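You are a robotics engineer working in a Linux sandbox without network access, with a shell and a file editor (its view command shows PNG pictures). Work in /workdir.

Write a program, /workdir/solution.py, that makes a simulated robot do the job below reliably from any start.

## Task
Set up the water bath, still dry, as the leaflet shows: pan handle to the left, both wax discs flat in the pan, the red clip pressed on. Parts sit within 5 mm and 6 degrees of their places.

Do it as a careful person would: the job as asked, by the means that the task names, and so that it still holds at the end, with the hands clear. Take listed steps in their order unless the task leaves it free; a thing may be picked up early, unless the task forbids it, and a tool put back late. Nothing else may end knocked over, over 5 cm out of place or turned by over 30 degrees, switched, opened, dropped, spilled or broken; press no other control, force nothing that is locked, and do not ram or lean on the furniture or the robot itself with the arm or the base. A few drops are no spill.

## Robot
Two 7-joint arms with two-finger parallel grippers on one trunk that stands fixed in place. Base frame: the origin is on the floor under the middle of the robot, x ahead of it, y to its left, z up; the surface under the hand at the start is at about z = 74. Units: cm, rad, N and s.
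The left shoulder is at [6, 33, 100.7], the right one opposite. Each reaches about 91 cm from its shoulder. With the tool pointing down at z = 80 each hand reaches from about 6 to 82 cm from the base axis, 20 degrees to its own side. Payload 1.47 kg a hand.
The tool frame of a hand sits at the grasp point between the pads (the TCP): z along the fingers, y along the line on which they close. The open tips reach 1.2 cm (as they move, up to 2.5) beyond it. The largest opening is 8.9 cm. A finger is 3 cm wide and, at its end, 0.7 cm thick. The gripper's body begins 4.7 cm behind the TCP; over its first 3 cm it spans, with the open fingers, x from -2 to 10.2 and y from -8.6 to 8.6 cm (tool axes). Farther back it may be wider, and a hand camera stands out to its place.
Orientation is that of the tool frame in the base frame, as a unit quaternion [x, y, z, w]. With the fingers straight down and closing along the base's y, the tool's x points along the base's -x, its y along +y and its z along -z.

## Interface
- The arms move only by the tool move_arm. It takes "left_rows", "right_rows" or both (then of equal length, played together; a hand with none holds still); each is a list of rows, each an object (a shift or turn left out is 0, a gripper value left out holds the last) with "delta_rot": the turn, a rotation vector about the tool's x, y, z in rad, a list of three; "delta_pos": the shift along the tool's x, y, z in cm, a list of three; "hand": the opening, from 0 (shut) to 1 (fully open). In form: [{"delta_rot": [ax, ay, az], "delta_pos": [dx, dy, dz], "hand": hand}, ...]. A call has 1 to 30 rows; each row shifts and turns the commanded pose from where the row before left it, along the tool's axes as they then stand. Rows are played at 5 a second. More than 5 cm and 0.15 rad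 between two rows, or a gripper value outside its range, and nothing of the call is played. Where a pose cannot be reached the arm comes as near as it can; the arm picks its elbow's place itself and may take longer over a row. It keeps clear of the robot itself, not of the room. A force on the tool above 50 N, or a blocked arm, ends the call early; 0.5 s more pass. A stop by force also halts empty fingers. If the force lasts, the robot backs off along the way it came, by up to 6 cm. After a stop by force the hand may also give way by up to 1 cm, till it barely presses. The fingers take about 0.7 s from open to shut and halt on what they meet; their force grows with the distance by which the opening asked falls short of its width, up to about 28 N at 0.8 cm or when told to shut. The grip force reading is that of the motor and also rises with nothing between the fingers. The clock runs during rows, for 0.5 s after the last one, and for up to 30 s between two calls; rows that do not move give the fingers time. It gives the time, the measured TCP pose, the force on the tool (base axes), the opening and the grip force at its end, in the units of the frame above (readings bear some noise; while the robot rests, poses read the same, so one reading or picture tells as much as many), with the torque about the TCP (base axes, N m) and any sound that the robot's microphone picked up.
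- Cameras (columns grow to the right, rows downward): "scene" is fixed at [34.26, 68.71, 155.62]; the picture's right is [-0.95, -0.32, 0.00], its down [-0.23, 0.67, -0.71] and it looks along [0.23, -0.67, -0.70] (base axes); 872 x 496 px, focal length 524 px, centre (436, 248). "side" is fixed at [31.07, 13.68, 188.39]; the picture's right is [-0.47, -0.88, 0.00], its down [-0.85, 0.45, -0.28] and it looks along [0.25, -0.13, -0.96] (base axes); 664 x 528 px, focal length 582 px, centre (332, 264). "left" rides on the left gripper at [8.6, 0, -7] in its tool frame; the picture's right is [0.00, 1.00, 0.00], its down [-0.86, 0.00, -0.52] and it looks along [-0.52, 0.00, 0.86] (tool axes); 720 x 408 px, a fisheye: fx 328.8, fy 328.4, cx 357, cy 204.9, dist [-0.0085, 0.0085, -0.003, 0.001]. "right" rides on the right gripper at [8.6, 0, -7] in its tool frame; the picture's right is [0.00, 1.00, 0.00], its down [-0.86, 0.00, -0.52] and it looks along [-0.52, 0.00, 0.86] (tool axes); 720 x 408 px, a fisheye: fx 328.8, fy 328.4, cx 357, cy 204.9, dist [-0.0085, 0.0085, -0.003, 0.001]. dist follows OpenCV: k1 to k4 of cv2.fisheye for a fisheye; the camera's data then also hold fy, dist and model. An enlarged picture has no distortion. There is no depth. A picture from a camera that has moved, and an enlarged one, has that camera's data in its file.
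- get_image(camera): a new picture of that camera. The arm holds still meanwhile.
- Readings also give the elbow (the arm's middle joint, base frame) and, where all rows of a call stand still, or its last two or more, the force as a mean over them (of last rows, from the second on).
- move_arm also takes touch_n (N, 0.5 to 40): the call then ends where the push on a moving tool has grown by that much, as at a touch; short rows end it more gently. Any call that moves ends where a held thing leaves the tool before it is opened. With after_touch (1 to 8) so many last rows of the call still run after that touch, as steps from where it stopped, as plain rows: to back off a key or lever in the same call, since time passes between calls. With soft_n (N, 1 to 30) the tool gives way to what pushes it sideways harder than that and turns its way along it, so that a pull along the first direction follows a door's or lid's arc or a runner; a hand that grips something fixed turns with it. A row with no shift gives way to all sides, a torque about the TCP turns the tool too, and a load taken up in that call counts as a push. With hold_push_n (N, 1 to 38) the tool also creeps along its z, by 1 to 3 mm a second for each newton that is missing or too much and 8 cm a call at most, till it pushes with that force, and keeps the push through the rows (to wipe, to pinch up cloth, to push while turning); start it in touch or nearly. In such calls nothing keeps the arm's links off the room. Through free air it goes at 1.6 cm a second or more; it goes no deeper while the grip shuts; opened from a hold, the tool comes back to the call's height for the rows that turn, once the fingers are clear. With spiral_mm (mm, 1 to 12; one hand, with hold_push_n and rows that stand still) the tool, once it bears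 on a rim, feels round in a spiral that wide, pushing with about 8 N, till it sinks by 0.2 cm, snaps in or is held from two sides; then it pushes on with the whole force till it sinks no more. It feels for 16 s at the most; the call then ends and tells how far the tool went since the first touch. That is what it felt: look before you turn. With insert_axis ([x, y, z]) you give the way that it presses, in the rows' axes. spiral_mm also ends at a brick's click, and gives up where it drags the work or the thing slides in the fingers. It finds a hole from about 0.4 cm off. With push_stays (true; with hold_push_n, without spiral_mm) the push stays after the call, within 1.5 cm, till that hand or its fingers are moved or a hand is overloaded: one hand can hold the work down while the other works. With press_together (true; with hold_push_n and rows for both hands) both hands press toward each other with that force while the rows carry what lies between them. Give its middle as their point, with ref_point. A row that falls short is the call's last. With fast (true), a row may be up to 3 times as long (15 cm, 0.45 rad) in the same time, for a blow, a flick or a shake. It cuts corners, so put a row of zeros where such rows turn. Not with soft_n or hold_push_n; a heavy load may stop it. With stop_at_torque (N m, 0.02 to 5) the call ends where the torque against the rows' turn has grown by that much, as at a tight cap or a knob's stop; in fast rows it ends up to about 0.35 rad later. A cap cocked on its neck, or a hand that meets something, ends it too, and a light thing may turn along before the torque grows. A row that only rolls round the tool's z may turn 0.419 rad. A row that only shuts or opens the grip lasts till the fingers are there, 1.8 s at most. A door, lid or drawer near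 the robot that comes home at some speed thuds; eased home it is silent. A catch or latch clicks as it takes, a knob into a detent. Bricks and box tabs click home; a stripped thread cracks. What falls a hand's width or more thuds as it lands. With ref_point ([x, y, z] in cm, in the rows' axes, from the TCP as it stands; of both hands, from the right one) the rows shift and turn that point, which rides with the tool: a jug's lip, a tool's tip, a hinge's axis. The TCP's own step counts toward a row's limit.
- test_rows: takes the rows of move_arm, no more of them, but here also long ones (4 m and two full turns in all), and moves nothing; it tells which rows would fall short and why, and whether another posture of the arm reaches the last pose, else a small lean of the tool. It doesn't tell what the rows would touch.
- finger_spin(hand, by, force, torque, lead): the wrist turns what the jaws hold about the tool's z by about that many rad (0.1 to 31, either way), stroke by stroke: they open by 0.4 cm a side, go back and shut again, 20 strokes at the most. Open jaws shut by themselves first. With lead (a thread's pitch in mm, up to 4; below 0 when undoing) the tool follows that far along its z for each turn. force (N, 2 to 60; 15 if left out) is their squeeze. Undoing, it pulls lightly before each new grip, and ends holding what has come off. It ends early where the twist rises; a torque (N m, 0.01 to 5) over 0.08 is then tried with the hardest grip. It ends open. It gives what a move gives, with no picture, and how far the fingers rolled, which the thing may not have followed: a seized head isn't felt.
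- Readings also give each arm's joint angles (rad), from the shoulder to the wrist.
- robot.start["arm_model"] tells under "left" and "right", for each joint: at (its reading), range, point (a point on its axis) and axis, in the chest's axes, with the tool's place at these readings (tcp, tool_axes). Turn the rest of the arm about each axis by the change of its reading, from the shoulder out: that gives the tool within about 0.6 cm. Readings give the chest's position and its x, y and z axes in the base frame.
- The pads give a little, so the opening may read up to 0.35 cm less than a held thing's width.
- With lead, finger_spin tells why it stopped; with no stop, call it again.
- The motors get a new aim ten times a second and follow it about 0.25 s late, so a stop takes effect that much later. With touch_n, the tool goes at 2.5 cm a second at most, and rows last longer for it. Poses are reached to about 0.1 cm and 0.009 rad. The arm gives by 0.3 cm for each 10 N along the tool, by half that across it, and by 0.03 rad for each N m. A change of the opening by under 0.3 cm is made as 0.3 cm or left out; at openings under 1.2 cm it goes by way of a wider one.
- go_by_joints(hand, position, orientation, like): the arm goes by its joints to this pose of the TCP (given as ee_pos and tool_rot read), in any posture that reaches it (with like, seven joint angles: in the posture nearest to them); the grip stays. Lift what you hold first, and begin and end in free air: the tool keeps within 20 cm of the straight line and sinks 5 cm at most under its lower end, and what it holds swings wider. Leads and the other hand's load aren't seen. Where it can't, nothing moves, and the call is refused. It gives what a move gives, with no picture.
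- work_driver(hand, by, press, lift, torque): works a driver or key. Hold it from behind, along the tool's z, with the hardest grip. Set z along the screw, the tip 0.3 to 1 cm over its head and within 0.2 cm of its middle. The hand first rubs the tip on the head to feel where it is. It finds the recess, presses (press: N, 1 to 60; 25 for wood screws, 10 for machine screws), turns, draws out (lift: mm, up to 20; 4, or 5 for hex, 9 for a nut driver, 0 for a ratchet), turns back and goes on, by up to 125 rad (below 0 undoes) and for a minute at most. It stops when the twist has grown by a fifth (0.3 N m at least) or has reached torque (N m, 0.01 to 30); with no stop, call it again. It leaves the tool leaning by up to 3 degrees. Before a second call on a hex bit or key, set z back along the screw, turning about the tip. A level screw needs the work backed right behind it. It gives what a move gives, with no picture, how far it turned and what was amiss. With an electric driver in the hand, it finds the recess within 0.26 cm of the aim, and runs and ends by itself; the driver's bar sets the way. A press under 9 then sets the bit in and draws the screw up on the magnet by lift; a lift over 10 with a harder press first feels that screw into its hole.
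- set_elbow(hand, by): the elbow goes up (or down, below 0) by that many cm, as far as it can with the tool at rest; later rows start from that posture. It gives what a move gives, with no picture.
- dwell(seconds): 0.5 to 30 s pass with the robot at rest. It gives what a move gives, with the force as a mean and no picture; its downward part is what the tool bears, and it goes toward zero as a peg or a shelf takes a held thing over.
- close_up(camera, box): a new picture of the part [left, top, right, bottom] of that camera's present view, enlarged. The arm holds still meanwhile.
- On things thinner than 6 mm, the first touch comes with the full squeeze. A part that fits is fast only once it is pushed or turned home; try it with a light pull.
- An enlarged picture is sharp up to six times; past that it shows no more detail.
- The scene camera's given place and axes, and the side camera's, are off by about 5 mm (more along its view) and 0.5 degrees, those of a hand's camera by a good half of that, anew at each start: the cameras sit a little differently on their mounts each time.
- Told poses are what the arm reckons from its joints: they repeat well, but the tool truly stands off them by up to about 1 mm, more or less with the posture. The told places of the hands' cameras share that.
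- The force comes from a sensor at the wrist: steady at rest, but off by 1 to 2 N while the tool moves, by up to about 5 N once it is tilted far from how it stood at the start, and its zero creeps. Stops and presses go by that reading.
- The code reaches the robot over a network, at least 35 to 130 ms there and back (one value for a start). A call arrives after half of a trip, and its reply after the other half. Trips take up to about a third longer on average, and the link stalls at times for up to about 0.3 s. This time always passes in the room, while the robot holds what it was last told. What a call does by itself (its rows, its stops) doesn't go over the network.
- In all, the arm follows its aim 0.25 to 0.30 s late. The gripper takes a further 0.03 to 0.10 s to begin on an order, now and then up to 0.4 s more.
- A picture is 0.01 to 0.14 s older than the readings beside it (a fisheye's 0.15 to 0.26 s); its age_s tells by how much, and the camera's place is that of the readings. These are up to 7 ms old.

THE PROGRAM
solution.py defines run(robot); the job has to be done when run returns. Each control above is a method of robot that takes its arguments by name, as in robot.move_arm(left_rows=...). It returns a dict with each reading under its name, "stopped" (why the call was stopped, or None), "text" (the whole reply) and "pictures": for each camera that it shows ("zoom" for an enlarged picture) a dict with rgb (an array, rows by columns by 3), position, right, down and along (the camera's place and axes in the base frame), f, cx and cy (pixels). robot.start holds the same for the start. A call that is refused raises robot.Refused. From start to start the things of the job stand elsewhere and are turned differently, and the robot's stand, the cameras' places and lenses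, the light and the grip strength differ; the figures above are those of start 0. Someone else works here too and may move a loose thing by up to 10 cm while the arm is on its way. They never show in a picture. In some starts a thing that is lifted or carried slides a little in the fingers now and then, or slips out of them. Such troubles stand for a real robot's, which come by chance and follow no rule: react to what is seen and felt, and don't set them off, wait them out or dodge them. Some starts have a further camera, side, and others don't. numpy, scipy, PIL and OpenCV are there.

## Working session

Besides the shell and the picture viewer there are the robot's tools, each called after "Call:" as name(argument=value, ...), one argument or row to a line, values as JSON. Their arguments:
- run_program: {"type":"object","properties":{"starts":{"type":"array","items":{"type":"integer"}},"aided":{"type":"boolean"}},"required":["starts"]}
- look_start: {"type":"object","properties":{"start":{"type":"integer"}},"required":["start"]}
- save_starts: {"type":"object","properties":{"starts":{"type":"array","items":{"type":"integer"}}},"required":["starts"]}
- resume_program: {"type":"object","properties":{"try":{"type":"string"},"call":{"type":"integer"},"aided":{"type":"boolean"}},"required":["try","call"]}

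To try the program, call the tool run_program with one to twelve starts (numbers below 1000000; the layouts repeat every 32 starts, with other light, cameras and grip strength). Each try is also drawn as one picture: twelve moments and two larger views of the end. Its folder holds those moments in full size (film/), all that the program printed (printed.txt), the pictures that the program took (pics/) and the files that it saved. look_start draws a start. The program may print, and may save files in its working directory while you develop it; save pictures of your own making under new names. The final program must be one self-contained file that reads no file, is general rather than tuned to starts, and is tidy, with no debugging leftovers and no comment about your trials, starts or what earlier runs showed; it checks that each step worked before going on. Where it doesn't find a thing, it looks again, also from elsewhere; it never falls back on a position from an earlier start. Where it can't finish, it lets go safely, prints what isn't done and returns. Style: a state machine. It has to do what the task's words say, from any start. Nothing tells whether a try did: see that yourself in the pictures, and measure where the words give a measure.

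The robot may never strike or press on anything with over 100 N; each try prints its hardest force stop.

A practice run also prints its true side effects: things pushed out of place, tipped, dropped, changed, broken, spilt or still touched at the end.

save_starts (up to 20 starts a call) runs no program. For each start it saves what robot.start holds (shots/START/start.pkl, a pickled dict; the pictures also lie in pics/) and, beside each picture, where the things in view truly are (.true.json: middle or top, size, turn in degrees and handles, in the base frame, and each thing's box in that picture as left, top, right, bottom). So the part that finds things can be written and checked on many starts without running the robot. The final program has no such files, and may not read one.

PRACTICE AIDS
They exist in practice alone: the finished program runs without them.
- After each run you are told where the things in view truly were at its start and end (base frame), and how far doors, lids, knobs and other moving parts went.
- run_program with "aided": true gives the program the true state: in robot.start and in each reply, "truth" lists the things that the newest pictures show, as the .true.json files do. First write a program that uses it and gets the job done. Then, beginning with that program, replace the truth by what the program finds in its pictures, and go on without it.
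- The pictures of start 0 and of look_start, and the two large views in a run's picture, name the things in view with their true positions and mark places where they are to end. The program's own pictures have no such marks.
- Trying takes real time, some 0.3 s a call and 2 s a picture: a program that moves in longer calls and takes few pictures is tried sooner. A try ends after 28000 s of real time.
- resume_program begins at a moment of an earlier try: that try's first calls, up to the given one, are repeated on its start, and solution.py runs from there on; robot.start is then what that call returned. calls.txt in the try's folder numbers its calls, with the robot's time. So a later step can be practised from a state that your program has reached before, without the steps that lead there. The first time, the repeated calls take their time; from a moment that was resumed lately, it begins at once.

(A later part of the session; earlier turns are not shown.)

```bash
cd /workdir; cat src/50_arm.py src/60_parts.py
```

```text
# ---------------------------------------------------------------------------------------------
# Arms
# ---------------------------------------------------------------------------------------------

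class Trouble(Exception):
    """A step did not go as planned."""


def tool_down(yaw, lean=0.0):
    """Fingers down and the camera on the side `yaw`, then leant so that they point that way."""
    return turn(yaw * EZ) @ turn(-lean * EY) @ np.diag([1.0, -1, -1])


def camera_over(eye, R):
    """The tool pose with the axes R whose camera is at a point."""
    return pose(eye - R @ CAMERA_MOUNT[:3, 3], R)


class Chain:
    """An arm's joints, to tell beforehand what it can reach.  All works on stacks of poses."""

    SPARE, LEAST_ELBOW_BEND, MOST_FOREARM_ROLL, LEAST_WRIST_BEND = 0.22, 0.78, 2.0, 0.25

    def __init__(self, model, chest, tool):
        self.rest, self.tool = np.array(model["at"]), tool
        self.points = apply(chest, model["point"])
        self.axes = unit(model["axis"]) @ chest[:3, :3].T
        self.low, self.high = np.transpose(np.add(model["range"], [self.SPARE, -self.SPARE]))
        self.low[3:6] = self.LEAST_ELBOW_BEND, -self.MOST_FOREARM_ROLL, self.LEAST_WRIST_BEND
        self.high[4] = self.MOST_FOREARM_ROLL

    def forward(self, joints):
        """Tool poses, and the joints' axes and points."""
        R, p = np.tile(np.eye(3), (len(joints), 1, 1)), np.zeros((len(joints), 3))
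        axes, points = [], []
        for axis, point, angle in zip(self.axes, self.points, (joints - self.rest).T):
            axes.append(R @ axis)
            points.append(R @ point + p)
            R = R @ turn(np.outer(angle, axis))
            p = points[-1] - R @ point
        moved = np.tile(np.eye(4), (len(joints), 1, 1))
        moved[:, :3, :3], moved[:, :3, 3] = R, p
        return moved @ self.tool, np.stack(axes, axis=1), np.stack(points, axis=1)

    def solve(self, targets, seed=None, slack=0.2):
        """Joint angles for tool poses, and which of the poses are in easy reach."""
        targets = np.asarray(targets)
        joints = self._guess(targets) if seed is None else np.array(seed, float)
        for _ in range(18):
            tools, axes, points = self.forward(joints)
            twist = rotvec(targets[:, :3, :3] @ tools[:, :3, :3].transpose(0, 2, 1))
            miss = np.hstack([targets[:, :3, 3] - tools[:, :3, 3], 25 * twist])
            rates = np.concatenate([np.cross(axes, tools[:, None, :3, 3] - points), 25 * axes], 2)
            ease = -joints * [0, 0, 0.3, 0, 0.05, 0, 0]
            rest = miss - np.einsum("nj,njk->nk", ease, rates)
            pull = np.linalg.solve(rates.transpose(0, 2, 1) @ rates + np.eye(6), rest[..., None])
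            step = ease + (rates @ pull)[..., 0]
            joints += step / np.maximum(1, np.abs(step).max(axis=1, keepdims=True) / 0.5)
            joints[:, :6] = np.clip(joints[:, :6], self.low[:6], self.high[:6])
        if seed is None:
            joints[:, 6] = wrap(joints[:, 6])
        return joints, (np.linalg.norm(miss, axis=1) < slack) & (np.abs(joints[:, 6]) < self.high[6] + slack / 10)

    def _guess(self, targets):
        wrist = targets[:, :3, 3] - 25 * targets[:, :3, 2] - self.points[0]
        joints = np.tile([0, 0.2, 0, 1.8, 0, 1.2, 0], (len(targets), 1)).astype(float)
        joints[:, 0] = np.arctan2(wrist[:, 1], wrist[:, 0]) * self.axes[0, 2]
        tools, axes, _ = self.forward(joints)
        twist = rotvec(targets[:, :3, :3] @ tools[:, :3, :3].transpose(0, 2, 1))
        joints[:, 6] = np.sum(twist * axes[:, 6], axis=1)
        return joints

    def strain(self, joints):
        """A cost for postures near the limits of reach, or with the upper arm leaning back."""
        excess = [0.05 - joints[:, 1], 1.15 - joints[:, 3], np.abs(joints[:, 4]) - 0.9,
                  0.6 - joints[:, 5], np.abs(joints[:, 6]) - 2.3]
        return np.array([2, 3, 0.5, 2, 2]) @ np.maximum(excess, 0)


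class Arm:
    """One arm with its readings and its camera."""

    def __init__(self, robot, side):
        self.robot, self.side, self.reading = robot, side, robot.start
        chest = pose(robot.start["chest position"], np.transpose(robot.start["chest axes"]))
        self.chain = Chain(robot.start["arm_model"][side], chest, self.tool)
        self.outward = np.sign(self.chain.points[0, 1])
        self.aim = self.seen_tool = self.tool
        self.lens = robot.start["pictures"][side]
        self.camera_error, self.calibrated = np.eye(4), False
        self.heard = ""
        self.parking = pose((56, 50 * self.outward, 111), tool_down(0))

    def read(self, name):
        return np.array(self.reading[f"{self.side}_{name}"], float)

    @property
    def tool(self):
        return pose(self.read("ee_pos"), Rotation.from_quat(self.read("tool_rot")).as_matrix())

    @property
    def gap(self):
        return float(self.read("finger_gap"))

    @property
    def joints(self):
        return self.read("joint angles")

    @property
    def push(self):
        """The force with which the tool bears down."""
        return self.read("contact_force")[2]

    def rows_to(self, targets, step, turn_step):
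        """Rows that lead the commanded pose through the targets, with the pose after each."""
        rows, poses, last = [], [], self.aim
        for target in targets:
            distance, angle = separation(last, target)
            count, first = int(max(distance / step, angle / turn_step)) + 1, last
            for k in range(1, count + 1):
                poses.append(blend(first, target, k / count))
                change, last = inverse(last) @ poses[-1], poses[-1]
                rows.append({"delta_pos": change[:3, 3].tolist(),
                             "delta_rot": rotvec(change[:3, :3]).tolist()})
        return rows, poses

    def play(self, rows, **options):
        self.reading = self.robot.move_arm(**{self.side + "_rows": rows}, **options)
        self.heard += str(self.reading.get("heard") or "")
        return self.reading["stopped"]

    def move(self, targets, step=3.5, turn_step=0.13, gap=None, **options):
        """Go through the target poses; the fingers narrow to `gap` first, or widen to it last.
        Returns why the arm stopped early, or None."""
        rows, poses = self.rows_to(targets, step, turn_step)
        if gap is not None:
            rows[0 if gap < self.gap else -1]["hand"] = float(np.clip(gap / FULL_GAP, 0, 1))
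        for first in range(0, len(rows), 30):
            stopped = self.play(rows[first:first + 30], **options)
            self.aim = self.tool if stopped else poses[first:first + 30][-1]
            if stopped:
                return stopped
        return None

    def follow(self, path, **options):
        """Go through poses in free air, and make sure of having arrived."""
        stopped = self.move(path, **options)
        if stopped:
            raise Trouble(f"the {self.side} arm {stopped}")
        miss = separation(self.tool, path[-1])[0]
        if miss > 0.25:
            self.aim = self.tool
        if miss > 1.0:
            raise Trouble(f"the {self.side} arm fell short")

    def set_gap(self, gap):
        self.play([{"hand": float(np.clip(gap / FULL_GAP, 0, 1))}])

    def squeeze(self, width):
        """Shut the fingers firmly on a thing of some width.  Returns whether anything holds them apart."""
        asked = max(width - 1.0, 0.0)
        self.set_gap(asked)
        return self.gap - asked > min(0.3, width / 2)

    def rest(self, seconds=0.5):
        """Stand still, and go on from where the tool has truly come to."""
        self.reading = self.robot.dwell(seconds=seconds)
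        self.aim = self.tool

    @property
    def swivel(self):
        """How far the elbow has wandered from standing upright."""
        return abs(self.joints[2])

    def raise_elbow(self):
        self.reading = self.robot.set_elbow(hand=self.side, by=15)
        self.aim = self.tool

    def go_by_joints(self, target):
        joints = self.chain.solve([target])[0][0]
        self.reading = self.robot.go_by_joints(
            hand=self.side, position=target[:3, 3].tolist(),
            orientation=Rotation.from_matrix(target[:3, :3]).as_quat().tolist(),
            like=joints.tolist())
        self.aim = target

    def look(self, points=None):
        """A close-up of some points of the base frame, or of the middle of the camera's view."""
        self.rest()
        size = np.array(self.lens["rgb"].shape[1::-1])
        middle, half = size / 2, size[1] / 2
        if points is not None:
            local = apply(inverse(self.tool @ CAMERA_MOUNT), points)
            spread = self.lens["f"] * angle_between(local, EZ)[:, None] * unit(local[:, :2])
            pixels = np.clip(spread + [self.lens["cx"], self.lens["cy"]], 0, size)
            half = np.clip(np.ptp(pixels, axis=0).max() / 2 + 10, 40, half)
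            middle = np.clip((pixels.min(axis=0) + pixels.max(axis=0)) / 2, half, size - half)
        corners = np.concatenate([middle - half, middle + half])
        picture = self.robot.close_up(camera=self.side, box=[int(c) for c in corners])["pictures"]["zoom"]
        axes = np.transpose([picture[name] for name in ("right", "down", "along")])
        told = pose(picture["position"], Rotation.from_matrix(axes).as_matrix())
        self.seen_tool = told @ inverse(CAMERA_MOUNT)
        return View(picture, told @ self.camera_error, [(fingers_shape(self.gap), self.seen_tool)])

    def calibrate(self):
        """Find how the camera truly sits on its mount from where it sees the fingers."""
        errors = []
        for gap in (6.5, 3.0):
            self.set_gap(gap)
            view = self.look(apply(self.tool, box_corners(both(1.6), both(gap / 2 + 1.6), (-2.5, finger_reach(gap)))))
            fingers, tool = view.covers.pop()
            fit = fit_shape(fingers, tool, [view], blur=(0.3, 0.2, 0.1, 0.05, 0.03, 0.02, 0.015),
                            hold=np.diag([10, 10, 10, 4e4, 4e4, 4e4]))
            if fit.score > 0.5:
                errors.append(inverse(view.camera) @ tool @ inverse(fit.pose) @ view.camera)
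        self.calibrated = len(errors) == 2 and separation(*errors)[0] < 0.12
        if errors:
            self.camera_error = self.camera_error @ blend(errors[0], errors[-1], 0.5)



# ---------------------------------------------------------------------------------------------
# The parts, their grasps and their places
# ---------------------------------------------------------------------------------------------

@dataclass(eq=False)
class Grasp:
    """The TCP's pose in a part's frame, the width between the pads, how poor a hold it is, and
    whether it serves to seat the part or only to move it about."""
    tool: np.ndarray
    width: float
    cost: float = 0.0
    seats: bool = True


def pinches(point, across, down, width, bite, leans, spins=(0,), cost=0.0, slide=1.0, seats=True):
    """Grasps that close along `across` on a point, with the pads' lowest corner `bite` past it.
    They lean about the closing line, slide towards that corner, and spin about the part's z."""
    grasps = []
    for spin, lean, y in itertools.product(spins, leans, (across, -across)):
        z = turn(lean * DEG * across) @ down
        x = np.cross(y, z)
        dip = x @ down
        aside = np.clip(3 * dip, -slide, slide)
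        depth = (bite - (PAD_CORNER - abs(aside)) * abs(dip)) / (z @ down)
        tool = pose(point - aside * x + (depth - finger_reach(width)) * z, np.column_stack([x, y, z]))
        grasps.append(Grasp(pose(R=turn(spin * EZ)) @ tool, width, cost + abs(lean) / 50, seats))
    return grasps


def touches(point, leans):
    """Poses of the shut fingertips, with their face or their lowest corner just over a point."""
    grasps = []
    for yaw, lean in itertools.product(yaws(12), leans):
        R = tool_down(yaw, lean * DEG)
        tip = (-np.sign(lean) * (PAD_CORNER - 0.1), 0, finger_reach(0))
        grasps.append(Grasp(pose(point + 0.5 * EZ - R @ tip, R), 0, abs(lean) / 10))
    return grasps


def either_way(*leans):
    return [0] + [sign * lean for lean in leans for sign in both(1)]


def either_side(point, across, down, width, bite, leans):
    """Grasps that only move a thing about, and their mirror images in y where those differ."""
    return [grasp for mirror in ((1, 1, 1), (1, -1, 1))[:1 + bool(down[1])]
            for grasp in pinches(np.multiply(point, mirror), across, unit(down) * mirror, width, bite, leans,
                                 cost=1.0, slide=0, seats=False)]


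POT_GRASPS = pinches((6.94, 0, 4.8), EX, -EZ, 0.44, 1.5, either_way(15, 30), yaws(24), slide=0)
TRIVET_GRASPS = (pinches((0.6, 0, 1.0), EY, -EZ, 7.58, 0.75, either_way(8, 16, 30), yaws(3), slide=0)
                 + pinches((2.92, 0, 1.0), EX, -EZ, 1.73, 0.75, either_way(10), cost=0.5, slide=0,
                           spins=[(gap + off) * DEG for gap in (60, 180, 300) for off in either_way(10, 20)])
                 + pinches((5.6, 0, 1.0), EY, -EZ, 0.54, 0.75, either_way(15, 30, 45), yaws(3), 1.5, slide=0))
COLLAR_GRASPS = pinches((5.85, 0, 0.9), EX, -EZ, 3.49, 0.65, either_way(8, 16), yaws(24), slide=0)
PAN_GRASPS = (pinches((4.13, 0, 7.2), unit(EX - 0.078 * EZ), unit(-EZ - 0.078 * EX), 0.6, 1.4,
                      either_way(15, 30, 45), yaws(24), slide=0)
              + pinches((-7.8, 0, 7.8), EY, -EZ, 1.74, 1.3, either_way(15, 30, 45), cost=1.5, slide=0)
              + either_side((-7.8, 0, 7.82), EZ, EY, 1.37, 1.2, either_way(15, 30))
              + either_side((TAB_X, 1.0, 10.1), EX, (0, 1, -0.45), 0.3, 0, either_way(10)))
DISC_GRASPS = (pinches((0, 0, 1.1), EX, -EZ, 5.18, 0.7, either_way(4, 8), yaws(8, np.pi), slide=0)
               + pinches((0, 0, 1.1), EX, -EZ, 5.18, 0.8, either_way(16, 30, 45)[1:], yaws(8, np.pi), seats=False)
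               + pinches((0, 0, 0.8), EZ, -EX, 1.6, 0.5, [0], yaws(12), 1.0, seats=False))
CLIP_GRASPS = (pinches((SLOT_X, 0, 1.5), EY, -EZ, 2.36, 0.9, either_way(10, 20, 30, 45, 60))
               + pinches((0, 0, 1.6), EX, -EZ, 3.28, 0.9, either_way(10, 20, 30, 45, 60), cost=1.5)
               + [grasp for point, across, down, width in (
                   ((0.45, 0, 1.2), EY, (1, 0, -1), 2.36), ((0.45, 0, 1.0), EY, (1, 0, 1), 2.36),
                   ((0, 0, 1.2), EX, (0, 1, -1), 3.28))
                  for grasp in either_side(point, across, down, width, 0, [0])]
               + [grasp for point, across, down, width in (
                   ((0, 0, 1.6), EX, EY, 3.28), ((SLOT_X, 0, 1.1), EZ, EY, 2.2),
                   ((0, 0, 1.2), EX, EZ, 3.28), ((SLOT_X, 0, 1.1), EY, EZ, 2.36),
                   ((0.6, 0, 1.1), EY, EX, 2.36), ((0.6, 0, 1.1), EZ, EX, 2.2))
                  for grasp in either_side(point, across, down, width, 0.65, either_way(15, 30, 45, 60))])
DIAL_GRASPS = pinches((0, 0, 0.61), EY, -EX, 3.78, 1.3, (0, -15, -25, -35, -45, -55), yaws(24), slide=0.6)
THERMOMETER_GRASPS = ([grasp for grasp in DIAL_GRASPS if grasp.tool[2, 0] < 1e-6]
                      + [grasp for z, bite, cost in ((-3.0, 1.1, 1.5), (-3.0, 0.6, 2.0), (-5.5, 0.6, 2.5))
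                         for grasp in pinches((0, 0, z), EY, -EX, 0.28, bite, either_way(20, 45),
                                              yaws(24), cost, 0, seats=False)]
                      + pinches((0, 0, 0.61), EZ, -EX, 1.22, -0.65, [0], yaws(24), 3.0, seats=False))
CLIP_TOUCHES = touches((SLOT_X, 0, CLIP_TOP), either_way(12, 24))
DISC_TOUCHES = touches((0, 0, 1.6), [0])

ANY_SPIN = yaws(24)
CLOSE_BLUR = (0.4, 0.25, 0.15, 0.08, 0.05, 0.03)


@dataclass(eq=False)
class Part:
    """A thing of the job.  Its seat lies at `offset` from its `base`, and `spins` are the turns
    about its axis that leave it as it is.  A part that `follows` is fitted to its base.

    On its way down it is clear of the rest `hover` above its seat, has `play` to the sides, which
    the camera may misjudge by `doubt`, and can no longer miss from `guided` above its seat.  It is
    let go at one of the heights `falls`.  If it has tumbled, it may be righted by way of `halfway`.
    At first it may be on one of its `stands`; `misses` are poses at which it was sought in vain."""
    name: str
    looks: Looks
    grasps: list = ()
    spins: tuple = (0.0,)
    base: "Part" = None
    offset: tuple = (0, 0, 0)
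    follows: bool = False
    hover: float = 0.0
    play: tuple = (0.15, 0.15)
    doubt: tuple = (0.15, 0.15)
    guided: float = 0.45
    falls: tuple = (0.0,)
    halfway: tuple = ()
    stands: list = ()
    misses: list = field(default_factory=list)
    pose: np.ndarray = None
    placed: bool = False
    picks: int = 0
    adjustments: int = 0

    @property
    def shape(self):
        return self.looks.shape

    def outline(self, scale):
        return apply(self.pose, self.shape.centre + scale * (self.shape.outline - self.shape.centre))

    def alike(self, T):
        return [T @ pose(R=turn(spin * EZ)) for spin in self.spins]

    def nearest_alike(self, T, other):
        return min(self.alike(T), key=lambda same: separation(same, other)[1])

    def errors(self, place):
        """By what distance and angle the part misses a place."""
        distance, angle = separation(self.pose, self.nearest_alike(place, self.pose))
        if self.spins is ANY_SPIN:
            angle = angle_between(self.pose[:3, 2], place[:3, 2])
        return distance, angle

    def rests_on(self, other):
        return self.placed and self.base is not None and (self.base is other or self.base.rests_on(other))

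    def fit(self, starts, views, others, hold=None):
        """The best fit to some views, searching narrowly and widely from each of some poses.
        The first is the likeliest, and a spin that does not show stays as it is there."""
        def worth(fit):
            distance, angle = separation(fit.pose, starts[0])
            return fit.score * fit.count ** 0.25 * (1 - 0.03 * distance - 0.3 * angle)

        fits = [fit_shape(self.shape, start, views, others, CLOSE_BLUR[widest:], hold)
                for start in starts for widest in (3, 2, 0)]
        if self.spins is ANY_SPIN:
            R = starts[0][:3, :3]
            for fit in fits:
                fit.pose = pose(fit.pose[:3, 3], turn_onto(R[:, 2], fit.pose[:3, 2]) @ R)
        return max(fits, key=worth)

    def settled(self, fit, views, others):
        """A fit, set level if the views bear that out as well."""
        if tilt(fit.pose) < 12 * DEG:
            level = self.fit([levelled(fit.pose, self.shape.centre)], views, others, LEVEL)
            if level.score > fit.score - 0.04 or self.base is None:
                return level
        return fit


class Scene:
    """What is known to stand where.  The parts are in the leaflet's order."""

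    def __init__(self):
        self.warmer = Part("warmer", WARMER_LOOKS, placed=True)
        self.pot = Part("pot", POT_LOOKS, POT_GRASPS, yaws(2), self.warmer, (0, 0, PLATE_TOP), hover=2.0)
        self.trivet = Part("trivet", TRIVET_LOOKS, TRIVET_GRASPS, yaws(3), self.pot, (0, 0, 0.47),
                           hover=7.3, falls=(0, 0.3, 0.6, 1.2))
        self.collar = Part("collar", COLLAR_LOOKS, COLLAR_GRASPS, yaws(2), self.pot, (0, 0, 5.33), hover=2.5)
        self.pan = Part("pan", PAN_LOOKS, PAN_GRASPS, (0,), self.collar, (0, 0, -3.3), hover=6.2,
                        play=(0.25, 0.25), doubt=(0.25, 0.25))
        self.discs = [Part(f"{name} wax disc", DISC_LOOKS, DISC_GRASPS, ANY_SPIN, self.pan, (0, 0, z),
                           hover=3.0, falls=np.array([7.7, 8.2]) - z)
                      for name, z in (("lower", 0.35), ("upper", 1.95))]
        self.clip = Part("clip", CLIP_LOOKS, CLIP_GRASPS, (0,), self.pan, (TAB_X - SLOT_X, 0, 8.65),
                         follows=True, hover=3.2, play=(0.025, 0.15), doubt=(0.1, 0.15), guided=1.1,
                         halfway=(turn(90 * DEG * EY),), stands=ON_PEG)
        self.thermometer = Part("thermometer", THERMOMETER_LOOKS, THERMOMETER_GRASPS, ANY_SPIN, self.clip,
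                                (EYE_X, 0, CLIP_TOP + 1.0), follows=True, hover=8.0, play=(0.12, 0.12),
                                doubt=(0.12, 0.12), guided=4.0, stands=IN_BLOCK)
        self.parts = [self.pot, self.trivet, self.collar, self.pan, *self.discs, self.clip, self.thermometer]
        self.covers = {self.pot: self.collar, self.trivet: self.collar, self.discs[0]: self.discs[1],
                       self.clip: self.thermometer}
        self.leaflet = None

    @property
    def board_level(self):
        return 0.0 if self.warmer.pose is None else self.warmer.pose[2, 3]

    @property
    def table_level(self):
        return self.board_level - BOARD_THICKNESS

    def ground(self):
        return [(shape, self.warmer.pose) for shape in (BOARD, TABLE) if self.warmer.pose is not None]

    def fixtures(self):
        if self.warmer.pose is None:
            return []
        return [(shape, self.warmer.pose) for shape in (BLOCK, PEG)] + [self.leaflet] * bool(self.leaflet)

    def things(self, without=None):
        """All that stands on the ground, as (shape, pose) pairs."""
        return self.fixtures() + [(part.shape, part.pose) for part in [self.warmer] + self.parts
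                                  if part is not without and part.pose is not None]

    def let_fall(self, part):
        """Take a part that has left the fingers to lie on whatever was under it."""
        under = self.things(part) + self.ground()
        while part.pose[2, 3] > self.table_level and clearance(part.shape, part.pose, under, 1) > 0.5:
            part.pose = shifted(part.pose, -0.5 * EZ)

    def before(self, part):
        return self.parts[:self.parts.index(part)]

    def after(self, part):
        return self.parts[self.parts.index(part) + 1:]

    def things_at_turn(self, part):
        """What will stand around when all parts before this one are in their places."""
        return (self.fixtures()
                + [(p.shape, p.pose if p.placed else self.seat(p)) for p in [self.warmer] + self.before(part)]
                + [(p.shape, p.pose) for p in self.after(part) if p.pose is not None])

    def in_turn(self, part):
        return all(earlier.placed for earlier in self.before(part))

    def in_sight(self):
        """The parts of the bath that no other covers."""
        return [part for part in self.parts if part.placed and not (part in self.covers and self.covers[part].placed)]

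    def seat(self, part):
        """Where a part belongs.  Unless it follows its base, it is centred between that and the warmer."""
        base = part.base.pose if part.base.placed else self.seat(part.base)
        if not part.follows:
            aside = (self.warmer.pose[:3, 3] - base[:3, 3]) * [0.5, 0.5, 0]
            base = pose(base[:3, 3] + aside, self.warmer.pose[:3, :3])
        return base @ pose(part.offset)

    def seated(self, part):
        """Whether a part lies in its seat, if perhaps a little shifted or turned."""
        seat = self.seat(part)
        distance, angle = part.errors(seat)
        return (abs(part.pose[2, 3] - seat[2, 3]) < 0.4 and tilt(part.pose) < (9 if part.follows else 4) * DEG
                and distance < (0.5 if part.follows else 1.8) and angle < 25 * DEG)

    def within(self, part, most_distance, most_angle):
        distance, angle = part.errors(self.seat(part))
        return distance < most_distance and angle < most_angle
```

```bash
cd /workdir; cat src/70_planner.py
```

```text
# ---------------------------------------------------------------------------------------------
# Planning
# ---------------------------------------------------------------------------------------------

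LEAST_ROOM, TRAVEL_ROOM, STANDOFF_ROOM = 0.15, 1.5, 2.0
TRAVEL_HEIGHT, LIFT = 4.0, 4.5


@dataclass
class Hold:
    """A hand on a part that lies at `place`.  Opened to `gap`, the hand comes and goes along
    the shift `standoff`."""
    arm: Arm
    grasp: Grasp
    place: np.ndarray
    gap: float
    standoff: np.ndarray
    cost: float

    @property
    def tool(self):
        return self.place @ self.grasp.tool


def reach_costs(arm, tools, rise):
    """The strain of taking each tool pose and of rising from it; infinite out of reach."""
    costs = np.full(len(tools), np.inf)
    slant = angle_between(tools[:, :3, 2], -EZ)
    index = np.flatnonzero(slant < 80 * DEG)
    if len(index):
        low, low_reached = arm.chain.solve(tools[index])
        high, high_reached = arm.chain.solve(tools[index] + pose(rise * EZ) - np.eye(4), low)
        strain = np.maximum(arm.chain.strain(low), arm.chain.strain(high)) + 0.8 * slant[index] ** 3
        costs[index] = np.where(low_reached & high_reached, strain, np.inf)
    return costs


class Site:
    """The ways for an arm to hold a part at one of some poses, of which lower ones are better.
    With a `hover`, the part is put there from that high above; with none, it is taken away."""

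    def __init__(self, arm, shape, grasps, places, things, ground, hover=None):
        self.arm, self.shape, self.grasps, self.places = arm, shape, grasps, np.array(places)
        self.things, self.ground, self.hover = things, ground, hover
        self.openings = (0.7, 1.6) if hover else (1.6, 0.8)
        self._costs, self._holds = {}, {}

    def bar(self, indices):
        self._costs.update((index, np.array([np.inf])) for index in indices)

    def least_costs(self, indices):
        """Lower bounds for the costs of some grasps."""
        fresh = [index for index in indices if index not in self._costs]
        if fresh:
            tools = self.places @ np.array([self.grasps[index].tool for index in fresh])[:, None]
            costs = reach_costs(self.arm, tools.reshape(-1, 4, 4), self.hover or LIFT)
            heights = self.places[:, 2, 3] - self.places[:, 2, 3].min()
            self._costs.update(zip(fresh, costs.reshape(len(fresh), -1) + heights))
        return np.array([self._costs[index].min() for index in indices])

    def hold(self, index):
        """The best hold with one of the grasps, or None."""
        if index not in self._holds:
            self.least_costs([index])
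            best, costs = None, self._costs[index]
            for k in np.argsort(costs):
                if costs[k] >= (best.cost - 0.3 if best else np.inf):
                    break
                hold = self._try(self.grasps[index], self.places[k], costs[k])
                if hold and (best is None or hold.cost < best.cost):
                    best = hold
            self._holds[index], self._costs[index] = best, np.array([best.cost if best else np.inf])
        return self._holds[index]

    def _try(self, grasp, place, cost):
        tool, shut = place @ grasp.tool, hand_shape(grasp.width)
        if clearance(shut, tool, self.ground, 1) < 0.1 or any(
                clearance(shut, shifted(tool, up * EZ), self.things, 1) < LEAST_ROOM
                for up in np.arange(0, self.hover or 1, 1.5)):
            return None
        sunk = 0.0 if self.hover else clearance(self.shape, place, self.things, 0)
        ways = [-tool[:3, 2], unit(EZ - tool[2, 1] * tool[:3, 1])]
        if sunk < -0.3 and tilt(place) < 15 * DEG:
            ways = [place[:3, 2]]
        elif angle_between(*ways) < 5 * DEG:
            ways.pop()
        best = None
        for extra, way in itertools.product(self.openings, ways):
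            gap = min(grasp.width + extra, FULL_GAP)
            room, length = self._way_out(hand_shape(gap), tool, way, place, sunk)
            total = cost + 3 * max(0.4 * self.openings[0] - room, 0) + 0.2 * (extra > self.openings[0])
            if room >= LEAST_ROOM and (best is None or total < best.cost) \
                    and self.arm.chain.solve([shifted(tool, length * way)])[1][0]:
                best = Hold(self.arm, grasp, place, gap, length * way, total)
            if best and room >= 0.4 * extra:
                break
        return best

    def _way_out(self, hand, tool, way, place, sunk):
        """The least room of the open hand along a way, and how far it must go to be clear.  A part
        that is taken along may be as much `sunk` into its stand as it is at first."""
        things, least = self.things + [(self.shape, place)], np.inf
        for length in (0, 1, 2, 3, 4.5, 6, 7.5, 9, 10.5, 12, 14, 16, 18):
            room = clearance(hand, shifted(tool, length * way), things, STANDOFF_ROOM)
            least, clear = min(least, room), room >= STANDOFF_ROOM
            if length and not self.hover and least >= LEAST_ROOM:
                carried = clearance(self.shape, shifted(place, length * way), self.things, TRAVEL_ROOM)
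                if carried < sunk - 0.2:
                    break
                clear = clear and carried >= TRAVEL_ROOM and length * way[2] > TRAVEL_HEIGHT + 0.2
            if clear or least < LEAST_ROOM:
                return least, length
        return 0.0, 0.0


def best_move(sources, targets, limit=np.inf):
    """The cheapest pair of holds, with one arm and one grasp, from some sites to others."""
    options = []
    for source, target in zip(sources, targets):
        indices = np.arange(len(source.grasps))
        bounds = source.least_costs(indices) + [grasp.cost for grasp in source.grasps]
        indices = indices[np.isfinite(bounds)]
        options += [(bound, index, source, target)
                    for index, bound in zip(indices, bounds[indices] + target.least_costs(indices))]
    best = None
    for bound, index, source, target in sorted(options, key=lambda option: option[0]):
        if bound >= limit:
            break
        pick = source.hold(index)
        put = pick and target.hold(index)
        if put and pick.grasp.cost + pick.cost + put.cost < limit:
            best = Move(pick, put)
            limit = best.cost - 0.2
    return best


@dataclass
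class Move:
    pick: Hold
    put: Hold

    @property
    def cost(self):
        return self.pick.grasp.cost + self.pick.cost + self.put.cost


class Planner:
    """Chooses how a part gets to its seat: at once, or by way of a free spot on the board."""

    def __init__(self, scene, arms, part, grasps=None):
        self.scene, self.arms, self.part, self.grasps = scene, arms, part, grasps or part.grasps
        self.now, self.then = scene.things(part), scene.things_at_turn(part)
        self.sources = self.sites([part.pose], self.now)
        self.seats = self.seat_sites(part.alike(scene.seat(part)))

    def seat_sites(self, seats):
        sites = self.sites([shifted(T, fall * EZ) for T in seats for fall in self.part.falls],
                           self.then, self.part.hover)
        for site in sites:
            site.bar([index for index, grasp in enumerate(self.grasps) if not grasp.seats])
        return sites

    def sites(self, places, things, hover=None):
        return [Site(arm, self.part.shape, self.grasps, places, things, self.scene.ground(), hover)
                for arm in self.arms]

    def direct(self, limit=np.inf):
        """The move to the seat, once it is the part's turn."""
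        return best_move(self.sites([self.part.pose], self.then), self.seats, limit)

    def hold_in_place(self):
        """A hold on the part that leaves it where it is, or None."""
        sites = self.sites([self.part.pose], self.now, 1.0)
        move = best_move(sites, sites)
        return move and move.pick

    def free_spots(self, stance):
        """Groups of poses on the board in which the part would lie clear of all else, best first."""
        shape, warmer = self.part.shape, self.scene.warmer.pose
        spots = []
        for x, y in itertools.product(range(-32, 33, 4), range(-13, 12, 4)):
            places, rooms = [], []
            for yaw in yaws(8):
                R = turn(yaw * EZ) @ stance
                T = pose((x, y, 0) - R @ shape.centre * [1, 1, 0] - (shape.outline @ R[2]).min() * EZ, R)
                if np.all(BOARD.solids[0].distance(apply(T, shape.outline) * [1, 1, 0] - EZ) < 0):
                    places.append(warmer @ T)
                    rooms.append(clearance(shape, places[-1], self.now + self.then, 7))
            places = [T for T, room in zip(places, rooms) if room > 1.5]
            if places:
                way = separation(places[0], self.part.pose)[0]
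                spots.append((0.05 * way + 0.06 * abs(x) - np.sum(rooms) / 8, places))
        return [places for _, places in sorted(spots, key=lambda spot: spot[0])]

    def by_spot(self, limit, stance=None, targets=None):
        """A move to a spot from which the seat, or other targets, can be reached, for less than
        `limit` in all."""
        stance = self.part.looks.stances[0] if stance is None else stance
        best = None
        for tried, places in enumerate(self.free_spots(stance)[:20]):
            for place in places:
                first = best_move(self.sources, self.sites(self.part.alike(place), self.now, LIFT), limit)
                second = first and best_move(self.sites([place], self.then), targets or self.seats, limit - first.cost)
                if second:
                    best, limit = first, first.cost + second.cost
            if best and tried >= 1:
                break
        return best

    def detour(self):
        """A move to a spot from which the part can go on, with the part as nearly righted as can be."""
        stances = [self.part.looks.stances[0]]
        if angle_between(self.part.pose[2, :3], stances[0][2]) > 20 * DEG:
            stances += [*self.part.halfway, self.part.pose[:3, :3]]
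        better = []
        for stance in stances:
            move = self.by_spot(np.inf, stance, better and self.sites(better, self.now, LIFT))
            if move:
                return move
            better += [T for places in self.free_spots(stance)[:4] for T in places]
        return None


class NoWay(Trouble):
    """A hand cannot be taken to where it is wanted."""


def route(arm, target, bodies, scene, things):
    """Tool poses that lead to a target.  The straight way is raised and drawn towards the shoulder,
    as far as reach and the things in the way ask; if that won't do, the tool is also leant.
    `bodies` are the (shape, pose) pairs that ride with the tool."""
    first, last = arm.chain.solve([arm.aim, target])[0]
    first[6] = arm.joints[6] + wrap(first[6] - arm.joints[6])
    count = int(max(separation(arm.aim, target)[0] / 3, np.abs(last - first).max() / 0.13)) + 2
    line = arm.chain.forward(np.linspace(first, last, count))[0]
    line[:, :3, 3] = np.linspace(arm.aim[:3, 3], target[:3, 3], count)
    line[0], line[-1] = arm.aim, target
    inward = unit((arm.chain.points[0] - line[count // 2, :3, 3]) * [1, 1, 0])
    grid = np.tile(line[:, None, None], (1, 16, 5, 1, 1))
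    grid[..., :3, 3] += 1.5 * np.arange(16)[:, None, None] * EZ + 2.5 * np.arange(5)[:, None] * inward
    seeds = np.tile(np.linspace(first, last, count)[:, None, None], (1, 16, 5, 1))
    reached = np.zeros(grid.shape[:3], bool)
    reached[[0, -1], 0, 0] = True
    for _ in range(6):
        reached[~reached] = arm.chain.solve(grid[~reached], seeds[~reached])[1]
        path = shortest_path(grid, reached, bodies, things, scene.board_level + TRAVEL_HEIGHT)
        if path or reached.all():
            break
        grid[~reached, :3, :3] = turn(5 * DEG * np.cross(EZ, inward)) @ grid[~reached, :3, :3]
    if not path:
        raise NoWay(f"the {arm.side} hand finds no free way")
    return path


def shortest_path(grid, reached, bodies, things, floor):
    """The poses from the first to the last of a grid's lowest line, or None.  Where there is
    little room, or under the `floor`, the path only goes straight up or down."""
    start, goal = (0, 0, 0), (len(grid) - 1, 0, 0)

    @lru_cache(maxsize=None)
    def room(node):
        return min(clearance(shape, grid[node] @ T, things, TRAVEL_ROOM) for shape, T in bodies)

    def roomy(node):
        lowest = min(apply(grid[node] @ T, shape.outline)[:, 2].min() for shape, T in bodies)
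        return lowest > floor and room(node) >= TRAVEL_ROOM

    def length(a, b):
        return np.linalg.norm(np.subtract(a, b) * [3, 1.5, 3.5])

    queue, done = [(0.0, 0.0, [start])], set()
    while queue:
        _, cost, path = heapq.heappop(queue)
        node = path[-1]
        sideways = len(path) > 1 and node[::2] != path[-2][::2]
        if node in done or (sideways and not roomy(node)) \
                or room(node) < min(LEAST_ROOM, room(start) - 0.1, room(goal) - 0.1):
            continue
        if node == goal:
            return [grid[step] for step in path[1:]]
        done.add(node)
        steps = itertools.product((0, 1), (-1, 0, 1), (-1, 0, 1)) if roomy(node) else ((0, -1, 0), (0, 1, 0))
        for step in steps:
            ahead = tuple(int(k) for k in np.add(node, step))
            if min(ahead) >= 0 and np.all(np.less(ahead, reached.shape)) and reached[ahead] and ahead not in done:
                further = cost + length(node, ahead)
                heapq.heappush(queue, (further + 1.2 * length(ahead, goal), further, path + [ahead]))
    return None


def vantages(arm, shape, T, things, ground, attitudes, room):
    """Two tool poses, with some `room` about the hand, from which its camera sees much of a
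    thing from different sides; or none.  `attitudes` are the outward yaws and the leans to try."""
    centre, tools, costs = apply(T, shape.centre), [], []
    for further, yaw, lean in itertools.product((0, 6, 14), *attitudes):
        R = tool_down(yaw * arm.outward * DEG, lean * DEG)
        eye = centre - (15 + 1.3 * shape.radius + further) * R @ CAMERA_MOUNT[:3, 2]
        tools.append(camera_over(eye, R))
        costs.append(0.06 * further)
    tools = np.array(tools)
    costs += reach_costs(arm, tools, 1.5)
    eyes, joints = (tools @ CAMERA_MOUNT)[:, :3, 3], arm.chain.solve(tools)[0]
    for k in np.flatnonzero(np.isfinite(costs)):
        if clearance(hand_shape(FULL_GAP), tools[k], things + ground + [(shape, T)], room) < room:
            costs[k] = np.inf
        else:
            edges = apply(T, shape.edges[facing_edges(shape, apply(inverse(T), eyes[k])), :3])
            costs[k] += 5 * np.mean(~in_sight(edges, eyes[k], things + [(fingers_shape(FULL_GAP), tools[k])]))
    apart = angle_between(eyes[:, None] - centre, eyes[None] - centre)
    pairs = ((costs + 0.15 * np.linalg.norm(joints - arm.joints, axis=1))[:, None] + costs[None]
             + 0.15 * np.linalg.norm(joints[:, None] - joints[None], axis=2)
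             + 6 * np.maximum(40 * DEG - apart, 0))
    return [tools[k] for k in np.unravel_index(pairs.argmin(), pairs.shape) if np.isfinite(pairs.min())]
```

```bash
cd /workdir; cat src/80_skills.py
```

```text
# ---------------------------------------------------------------------------------------------
# Skills
# ---------------------------------------------------------------------------------------------

WORKSPACE = np.array([(36, -62, 72), (100, 62, 88)])
FIRST_STATIONS = [((61, 40, 115), 0, 22), ((61, 13, 115), 0, 22)]
LAST_STATIONS = [((54, 48, 116), -50, 15), ((64, 24, 112), -80, 25), ((57, 9, 114), -20, 30)]
TOP_VIEWS = range(0, 360, 30), (0, 18, 36, 54)
SIDE_VIEWS = range(30, 151, 15), (-36, -24, -12, 0)
GOOD_SCORE, SURE_SCORE = 0.45, 0.7
TOUCH, MOST_PUSH = 2.5, 45.0


class Lost(Trouble):
    """A thing is not where it was believed to be."""


class Worker:
    """Moves the arms about the scene, looks at it, and keeps what is known of it up to date."""

    def __init__(self, robot):
        self.arms = [Arm(robot, side) for side in ("left", "right")]
        self.scene = Scene()
        self.arm = None
        self.held = None
        self.grip = None

    def arms_for(self, T):
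        """The arms, the better one to work at a pose with first; the one at work is favoured."""
        return sorted(self.arms, key=lambda arm: np.linalg.norm(arm.chain.points[0] - T[:3, 3]) - 8 * (arm is self.arm))

    def travel(self, arm, target, gap=None):
        """Take a hand through free air to a pose, with the other hand out of the way."""
        if self.arm not in (None, arm) or (arm.swivel > 1.2 and not self.held):
            self.park()
        self.arm = arm
        load = [(self.held.shape, inverse(self.grip.tool))] if self.held else []
        self.steer(arm, target, self.scene.things(self.held), gap, load)

    def steer(self, arm, target, things, gap, load=()):
        bodies = [(hand_shape(min(arm.gap, gap or FULL_GAP)), np.eye(4)), *load]
        arm.follow(route(arm, target, bodies, self.scene, things), gap=gap)
        if target is arm.parking and arm.swivel > 0.4:
            arm.go_by_joints(target)
        elif 0.4 < arm.swivel < 1.3 and arm.joints[1] > 0.3:
            arm.raise_elbow()

    def park(self):
        if self.arm:
            self.steer(self.arm, self.arm.parking, self.scene.things(), FULL_GAP)
        self.arm = None

    # Looking

    def stations(self, thorough):
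        """Rounds of (arm, tool pose) to look from: over the workspace, over the bath, and from elsewhere."""
        def spread(stations):
            return [(arm, pose((x, y * arm.outward, z), tool_down(yaw * arm.outward * DEG, lean * DEG)))
                    for arm in sorted(self.arms, key=lambda arm: arm is not self.arm)
                    for (x, y, z), yaw, lean in stations]

        yield spread(FIRST_STATIONS), not thorough
        if self.scene.warmer.pose is not None:
            arm = self.arms_for(self.scene.warmer.pose)[0]
            tools = [camera_over(self.scene.warmer.pose[:3, 3] + shift, tool_down(-30 * DEG * arm.outward, lean * DEG))
                     for shift, lean in (((1, 0, 42), 30), ((-9, 5 * arm.outward, 39), 45))]
            yield [(arm, tool) for tool in tools], True
        yield spread(LAST_STATIONS), True

    def survey(self, thorough):
        """Look over the workspace and find all that is not in its place yet."""
        views = []
        for stations, enough in self.stations(thorough):
            for arm, tool in stations:
                self.travel(arm, tool, FULL_GAP)
                if not arm.calibrated:
                    arm.calibrate()
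                    arm.set_gap(FULL_GAP)
                views.append(arm.look())
            if self.find_fixtures(views) and enough and self.find_parts(views):
                return

    def find_fixtures(self, views):
        scene = self.scene
        if scene.warmer.pose is None:
            fit = search(WARMER_LOOKS, views, [(Evidence(views, *WORKSPACE), np.arange(77, 83.1, 0.8))], [])
            if fit is None:
                return False
            scene.warmer.pose = levelled(fit.pose, WARMER.centre)
        else:
            self.follow_board(views)
        if scene.leaflet is None:
            behind = apply(scene.warmer.pose, BOARD.outline)[:, 0].max() + 1.5
            evidence = Evidence(views, (behind, *WORKSPACE[0, 1:]), WORKSPACE[1])
            fit = search(LEAFLET_LOOKS, views, [(evidence, [scene.table_level])], [], SLIDING)
            scene.leaflet = (LEAFLET, fit.pose) if fit else (LEAFLET_ROOM, scene.warmer.pose @ LEAFLET_ROOM_PLACE)
        return True

    def follow_board(self, views):
        """If the board has been shifted, take all that stands on it to have gone along."""
        warmer = self.scene.warmer
        fit = warmer.fit([warmer.pose], views, self.scene.things(warmer), SLIDING)
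        if fit.score > GOOD_SCORE and separation(fit.pose, warmer.pose)[0] > 0.35:
            change = fit.pose @ inverse(warmer.pose)
            for part in [warmer] + self.scene.parts:
                if part.pose is not None:
                    part.pose = change @ part.pose

    def area_around(self, views, centre, half_width, top):
        """Evidence about a point, and all the heights up to `top` at which a thing may lie."""
        low = centre * [1, 1, 0] + (-half_width, -half_width, WORKSPACE[0, 2])
        high = centre * [1, 1, 0] + (half_width, half_width, top)
        return Evidence(views, low, high), np.arange(self.scene.table_level, top, 0.65)

    def find_parts(self, views):
        """Search the board and the table, and at any height the bath and where a part last was."""
        scene = self.scene
        loose = {part: part.pose for part in scene.parts if not part.placed}
        for part in loose:
            part.pose = None
        top = max(apply(T, shape.outline)[:, 2].max() for shape, T in scene.things() if shape.radius < 15)
        areas = [(Evidence(views, *WORKSPACE), (scene.board_level, scene.table_level)),
                 self.area_around(views, scene.warmer.pose[:3, 3], 14, top + 1)]
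        for part, last in loose.items():
            others = scene.things()
            hints = [scene.warmer.pose @ stand for stand in part.stands if not part.picks]
            hints += [scene.seat(part)] * scene.in_turn(part) * (part.picks > 0) + [last] * (last is not None)
            nearby = [] if last is None else [self.area_around(views, last[:3, 3], 14, scene.board_level + 6)]
            fit = search(part.looks, views, areas + nearby, others, hints=hints, misses=part.misses)
            if fit:
                part.pose = part.settled(fit, views, others).pose
                if abs(part.pose[2, 3] - scene.board_level) < 0.3:
                    part.pose[2, 3] = scene.board_level
        lower, upper = scene.discs
        if not lower.placed and upper.pose is not None and (
                lower.pose is None or separation(upper.pose, scene.seat(lower))[0] < 2):
            lower.pose, upper.pose = upper.pose, lower.pose
        return all(part.pose is not None for part in loose)

    def inspect(self, part):
        """Measure a part's pose from close by.  If it fits poorly, see whether it lies otherwise."""
        scene, others = self.scene, self.scene.things(part)
        views = self.close_views(part)
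        fit = part.settled(part.fit([part.pose], views, others), views, others)
        if fit.score < SURE_SCORE and part.base is not None:
            centre = apply(part.pose, part.shape.centre)
            area = self.area_around(views, centre, 2 * part.shape.radius + 2, centre[2] + 1)
            found = search(part.looks, views, [area], others, sure=1.0)
            found = found and part.settled(part.fit([found.pose], views, others), views, others)
            if found and found.score > fit.score + 0.06:
                fit = found
        if fit.score < GOOD_SCORE or np.nanmin(fit.scores) < GOOD_SCORE - 0.1:
            part.misses.append(part.pose)
            raise Lost(f"the {part.name} is not where it was")
        part.pose = fit.pose
        lower, upper = scene.discs
        if part is upper and lower.placed:
            starts = [lower.pose] + [shifted(lower.pose, shift) for shift in 0.5 * ring_points(6)]
            fit = lower.fit(starts, views, scene.things(lower), SHIFTING)
            if fit.score > SURE_SCORE and fit.count > 20:
                lower.pose = fit.pose

    def close_views(self, part):
        """Close-ups of a part from two sides, by the first arm that gets there."""
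        scene = self.scene
        for arm in self.arms_for(part.pose):
            views = []
            with suppress(NoWay):
                for tool in vantages(arm, part.shape, part.pose, scene.things(part), scene.ground(), TOP_VIEWS, 3):
                    self.travel(arm, tool, FULL_GAP)
                    views.append(arm.look(part.outline(1.2)))
            if views:
                return views
        raise Trouble(f"no hand can look at the {part.name} from close by")

    def glance(self, part):
        """Follow a part at rest in one more view; returns how far it lay off."""
        view, others = self.arm.look(part.outline(1.2)), self.scene.things(part)
        if len(visible_edges(part.shape, part.pose, view, others)) < 30:
            return 0.0
        fit = part.fit([part.pose], [view], others, SHIFTING if part.placed else SLIDING)
        if fit.score < GOOD_SCORE:
            raise Lost(f"the {part.name} is not where it was")
        moved, part.pose = separation(part.pose, fit.pose)[0], fit.pose
        return moved

    def measure_grip(self):
        """See how the held part sits in the fingers."""
        arm, part, in_tool = self.arm, self.held, inverse(self.grip.tool)
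        part.pose = arm.tool @ in_tool
        view = arm.look(part.outline(1.15))
        tool = arm.seen_tool
        axes = np.kron(np.eye(2), tool[:3, :3])
        starts = [tool @ pose(slide * EZ, turn(swing * DEG * EY)) @ in_tool
                  for slide, swing in [(0, swing) for swing in either_way(6, 14, 25)] + [(0.4, 0)]]
        fit = part.fit(starts, [view], self.scene.things(part), axes @ IN_FINGERS @ axes.T)
        if fit.score < GOOD_SCORE:
            raise Trouble(f"the {part.name} is not seen in the fingers")
        part.pose, self.grip = fit.pose, Grasp(inverse(fit.pose) @ tool, self.grip.width)

    def watch(self):
        """With the other hand's camera, see from the side how the held part stands over its base.
        Only what shows across the lines of sight is trusted."""
        holder, part, scene = self.arm, self.held, self.scene
        watcher = next(arm for arm in self.arms if arm is not holder)
        part.pose = holder.tool @ inverse(self.grip.tool)
        hand, views = [(hand_shape(holder.gap), holder.tool)], []
        points = np.vstack([part.outline(1.4), scene.seat(part)[:3, 3] + 2.5 * ring_points(8) - 3 * EZ])
        tools = vantages(watcher, part.shape, part.pose, scene.things(part) + hand, scene.ground(), SIDE_VIEWS, 5)
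        try:
            with suppress(NoWay):
                for tool in tools:
                    self.steer(watcher, tool, scene.things() + hand, FULL_GAP)
                    views.append(watcher.look(points))
        finally:
            if tools:
                self.steer(watcher, watcher.parking, scene.things() + hand, FULL_GAP)
        fits = {thing: thing.fit([thing.pose], views, scene.things(thing) + hand, hold)
                for thing, hold in ((part, FREE), (part.base, LEVEL))}
        if min(fit.score for fit in fits.values()) < GOOD_SCORE:
            return
        sights = unit([view.eye - scene.seat(part)[:3, 3] for view in views])
        across = len(views) * np.eye(3) - sights.T @ sights
        for thing, fit in fits.items():
            shift = fit.pose[:3, 3] - thing.pose[:3, 3]
            thing.pose = shifted(fit.pose, -np.linalg.solve(np.eye(3) + 20 * across, shift))
        self.grip = Grasp(inverse(part.pose) @ holder.tool, self.grip.width)

    # Handling

    def feel_towards(self, target, way, slow=0.8):
        """Move to a pose, slowly over the last stretch along `way`.  Returns whether a touch ended it."""
        stopped = None
        if (target[:3, 3] - self.arm.aim[:3, 3]) @ unit(way) > slow:
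            stopped = self.arm.move([shifted(target, -slow * unit(way))], step=0.4, touch_n=TOUCH)
        return bool(stopped or self.arm.move([target], step=0.12, touch_n=TOUCH))

    def approach(self, part, hold, gap):
        """Bring a hand to its standoff.  Returns whether the part still lies as planned."""
        self.travel(hold.arm, shifted(hold.tool, hold.standoff), gap)
        return self.glance(part) < 0.5

    def grasp(self, part, hold):
        """From the standoff, close the fingers on a part."""
        arm, tool = hold.arm, part.pose @ hold.grasp.tool
        self.arm.follow([shifted(tool, hold.standoff)])
        if self.feel_towards(tool, -hold.standoff) and separation(arm.tool, tool)[0] > 0.3:
            arm.move([shifted(tool, hold.standoff)])
            raise Lost(f"the fingers met something on their way to the {part.name}")
        if not arm.squeeze(hold.grasp.width) or abs(arm.gap - hold.grasp.width) > 0.45:
            arm.set_gap(hold.gap)
            arm.move([shifted(tool, hold.standoff)])
            raise Lost(f"the fingers missed the {part.name}")
        self.held, self.grip = part, hold.grasp

    def lift(self, shift):
        start = self.arm.aim
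        self.arm.follow([shifted(start, up * EZ) for up in (0.2, 0.6)] + [shifted(start, shift)], step=1.2)

    def lower(self, hold, beyond):
        """Lower the held part till it touches, or is so far `beyond` the place of a hold.  Where
        it catches on the way, try next where the way in is then most likely to be."""
        arm, part, axes = self.arm, self.held, hold.place[:3, :2]
        doubt, steps = np.array(part.doubt), np.linspace(-3, 3, 61)
        grid = np.stack(np.meshgrid(steps, steps, indexing="ij"), axis=-1)
        offsets, belief = grid * doubt, np.exp(-0.5 * np.sum(grid ** 2, axis=-1))
        reach = np.hypot(0.7 * np.array(part.play), 0.025) / (doubt * (steps[1] - steps[0]))
        for _ in range(int(5 * np.prod(doubt / part.play)) + 1):
            chance = ndimage.gaussian_filter(belief, reach, mode="constant")
            goal = shifted(hold.tool, axes @ offsets[np.unravel_index(chance.argmax(), chance.shape)])
            over = shifted(goal, (arm.aim[2, 3] - goal[2, 3]) * EZ)
            stopped = arm.move([over, shifted(goal, -beyond * EZ)], step=0.13, touch_n=TOUCH)
            miss = arm.tool[:3, 3] - hold.tool[:3, 3]
            if stopped and not arm.squeeze(self.grip.width):
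                raise Trouble(f"the {part.name} slipped out")
            if not stopped or miss[2] < part.guided:
                return
            belief *= 1 - 0.85 * np.exp(-0.5 * np.sum(((offsets - miss @ axes) / part.play) ** 2, axis=-1))
            arm.move([shifted(arm.aim, 0.35 * EZ)])
        self.lift(1.5 * EZ)
        raise Trouble(f"the {part.name} catches on its way down")

    def release(self, hold):
        """Open the fingers and draw them back."""
        arm, part = self.arm, self.held
        part.pose, self.held = arm.tool @ inverse(self.grip.tool), None
        arm.set_gap(hold.gap)
        self.arm.follow([shifted(arm.aim, hold.standoff)], step=1.0)

    def touch(self, hold):
        """Set the shut fingertips on a part.  Returns whether they met it."""
        self.travel(hold.arm, shifted(hold.tool, hold.standoff), 0)
        self.arm.follow([hold.tool], step=0.5)
        return self.feel_towards(shifted(hold.tool, -1.5 * EZ), -EZ, 1.8)

    def leave(self, hold):
        """Draw the shut fingertips back from a touch."""
        self.arm.move([shifted(self.arm.aim, 0.8 * EZ)], step=0.4)
        self.arm.rest()
        self.arm.follow([shifted(hold.tool, hold.standoff)], step=1.0)

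    def push_home(self):
        """From a touch, bear down harder and harder till something snaps.  The arm's give to the
        sides is made up for, as it would tip the work.  Returns whether it snapped."""
        arm = self.arm
        touch, unloaded, zero, arm.heard = arm.tool, arm.aim, arm.push, ""
        while "snap" not in arm.heard and arm.push - zero < MOST_PUSH and touch[2, 3] - arm.tool[2, 3] < 1.5:
            step = 0.8 * np.concatenate([touch[:3, 3] - arm.tool[:3, 3], rotvec(touch[:3, :3] @ arm.tool[:3, :3].T)])
            step[2] = -0.25
            if arm.move([nudged(arm.aim, step, arm.aim[:3, 3])]):
                break
        arm.move([unloaded], step=0.4)
        return "snap" in arm.heard

    def withdraw(self, things):
        """Rise from whatever the hand has come to, as far as there is room between some things.
        An empty hand may also draw back along its fingers."""
        arm = self.arm
        hand, arm.aim = hand_shape(arm.gap), arm.tool
        ways = [EZ] if self.held else [EZ, -arm.aim[:3, 2]]
        least, path = min(LEAST_ROOM, clearance(hand, arm.aim, things, 1) - 0.1), [arm.aim]
        while len(path) <= 10 and path[-1][2, 3] < self.scene.board_level + 24:
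            steps = [shifted(path[-1], way) for way in ways]
            rooms = np.where(arm.chain.solve(steps)[1], [clearance(hand, T, things, 1) for T in steps], -np.inf)
            if rooms.max() < least:
                break
            path.append(steps[rooms.argmax()])
        arm.move(path, step=1.1)

    def set_down(self, place=None):
        """Put the held part on the board, at best at a given place."""
        planner = Planner(self.scene, [self.arm], self.held, [self.grip])
        stances = (self.held.looks.stances[0], (self.arm.tool @ inverse(self.grip.tool))[:3, :3])
        spots = (places for stance in stances for places in planner.free_spots(stance))
        for places in itertools.chain([] if place is None else [[place]], spots):
            raised = [shifted(T, up * EZ) for T in places for up in (0, 0.3, 0.7, 1.5, 3)]
            hold = planner.sites(raised, planner.now, LIFT)[0].hold(0)
            if hold:
                with suppress(NoWay):
                    self.travel(self.arm, shifted(hold.tool, LIFT * EZ))
                    self.feel_towards(shifted(hold.tool, -3.5 * EZ), -EZ, 4.5)
                    self.release(hold)
                    return
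        self.let_go()

    def free_hand(self):
        """Get the hand that was at work empty and clear."""
        arm, part = self.arm, self.held
        if arm is None:
            return
        if part:
            part.pose = arm.tool @ inverse(self.grip.tool)
            if not arm.squeeze(self.grip.width):
                self.held = None
                self.scene.let_fall(part)
            elif part.placed:
                arm.set_gap(self.grip.width + 0.7)
                self.held = part = None
        self.withdraw(self.scene.things(part))
        if self.held:
            self.set_down()

    def let_go(self):
        """Lower what the hand holds till it touches, and open."""
        arm = self.arm
        self.feel_towards(shifted(arm.aim, (self.scene.table_level - arm.aim[2, 3]) * EZ), -EZ)
        arm.set_gap(self.grip.width + 1.0)
        self.held.pose, self.held = arm.tool @ inverse(self.grip.tool), None
        self.withdraw(self.scene.things())
```

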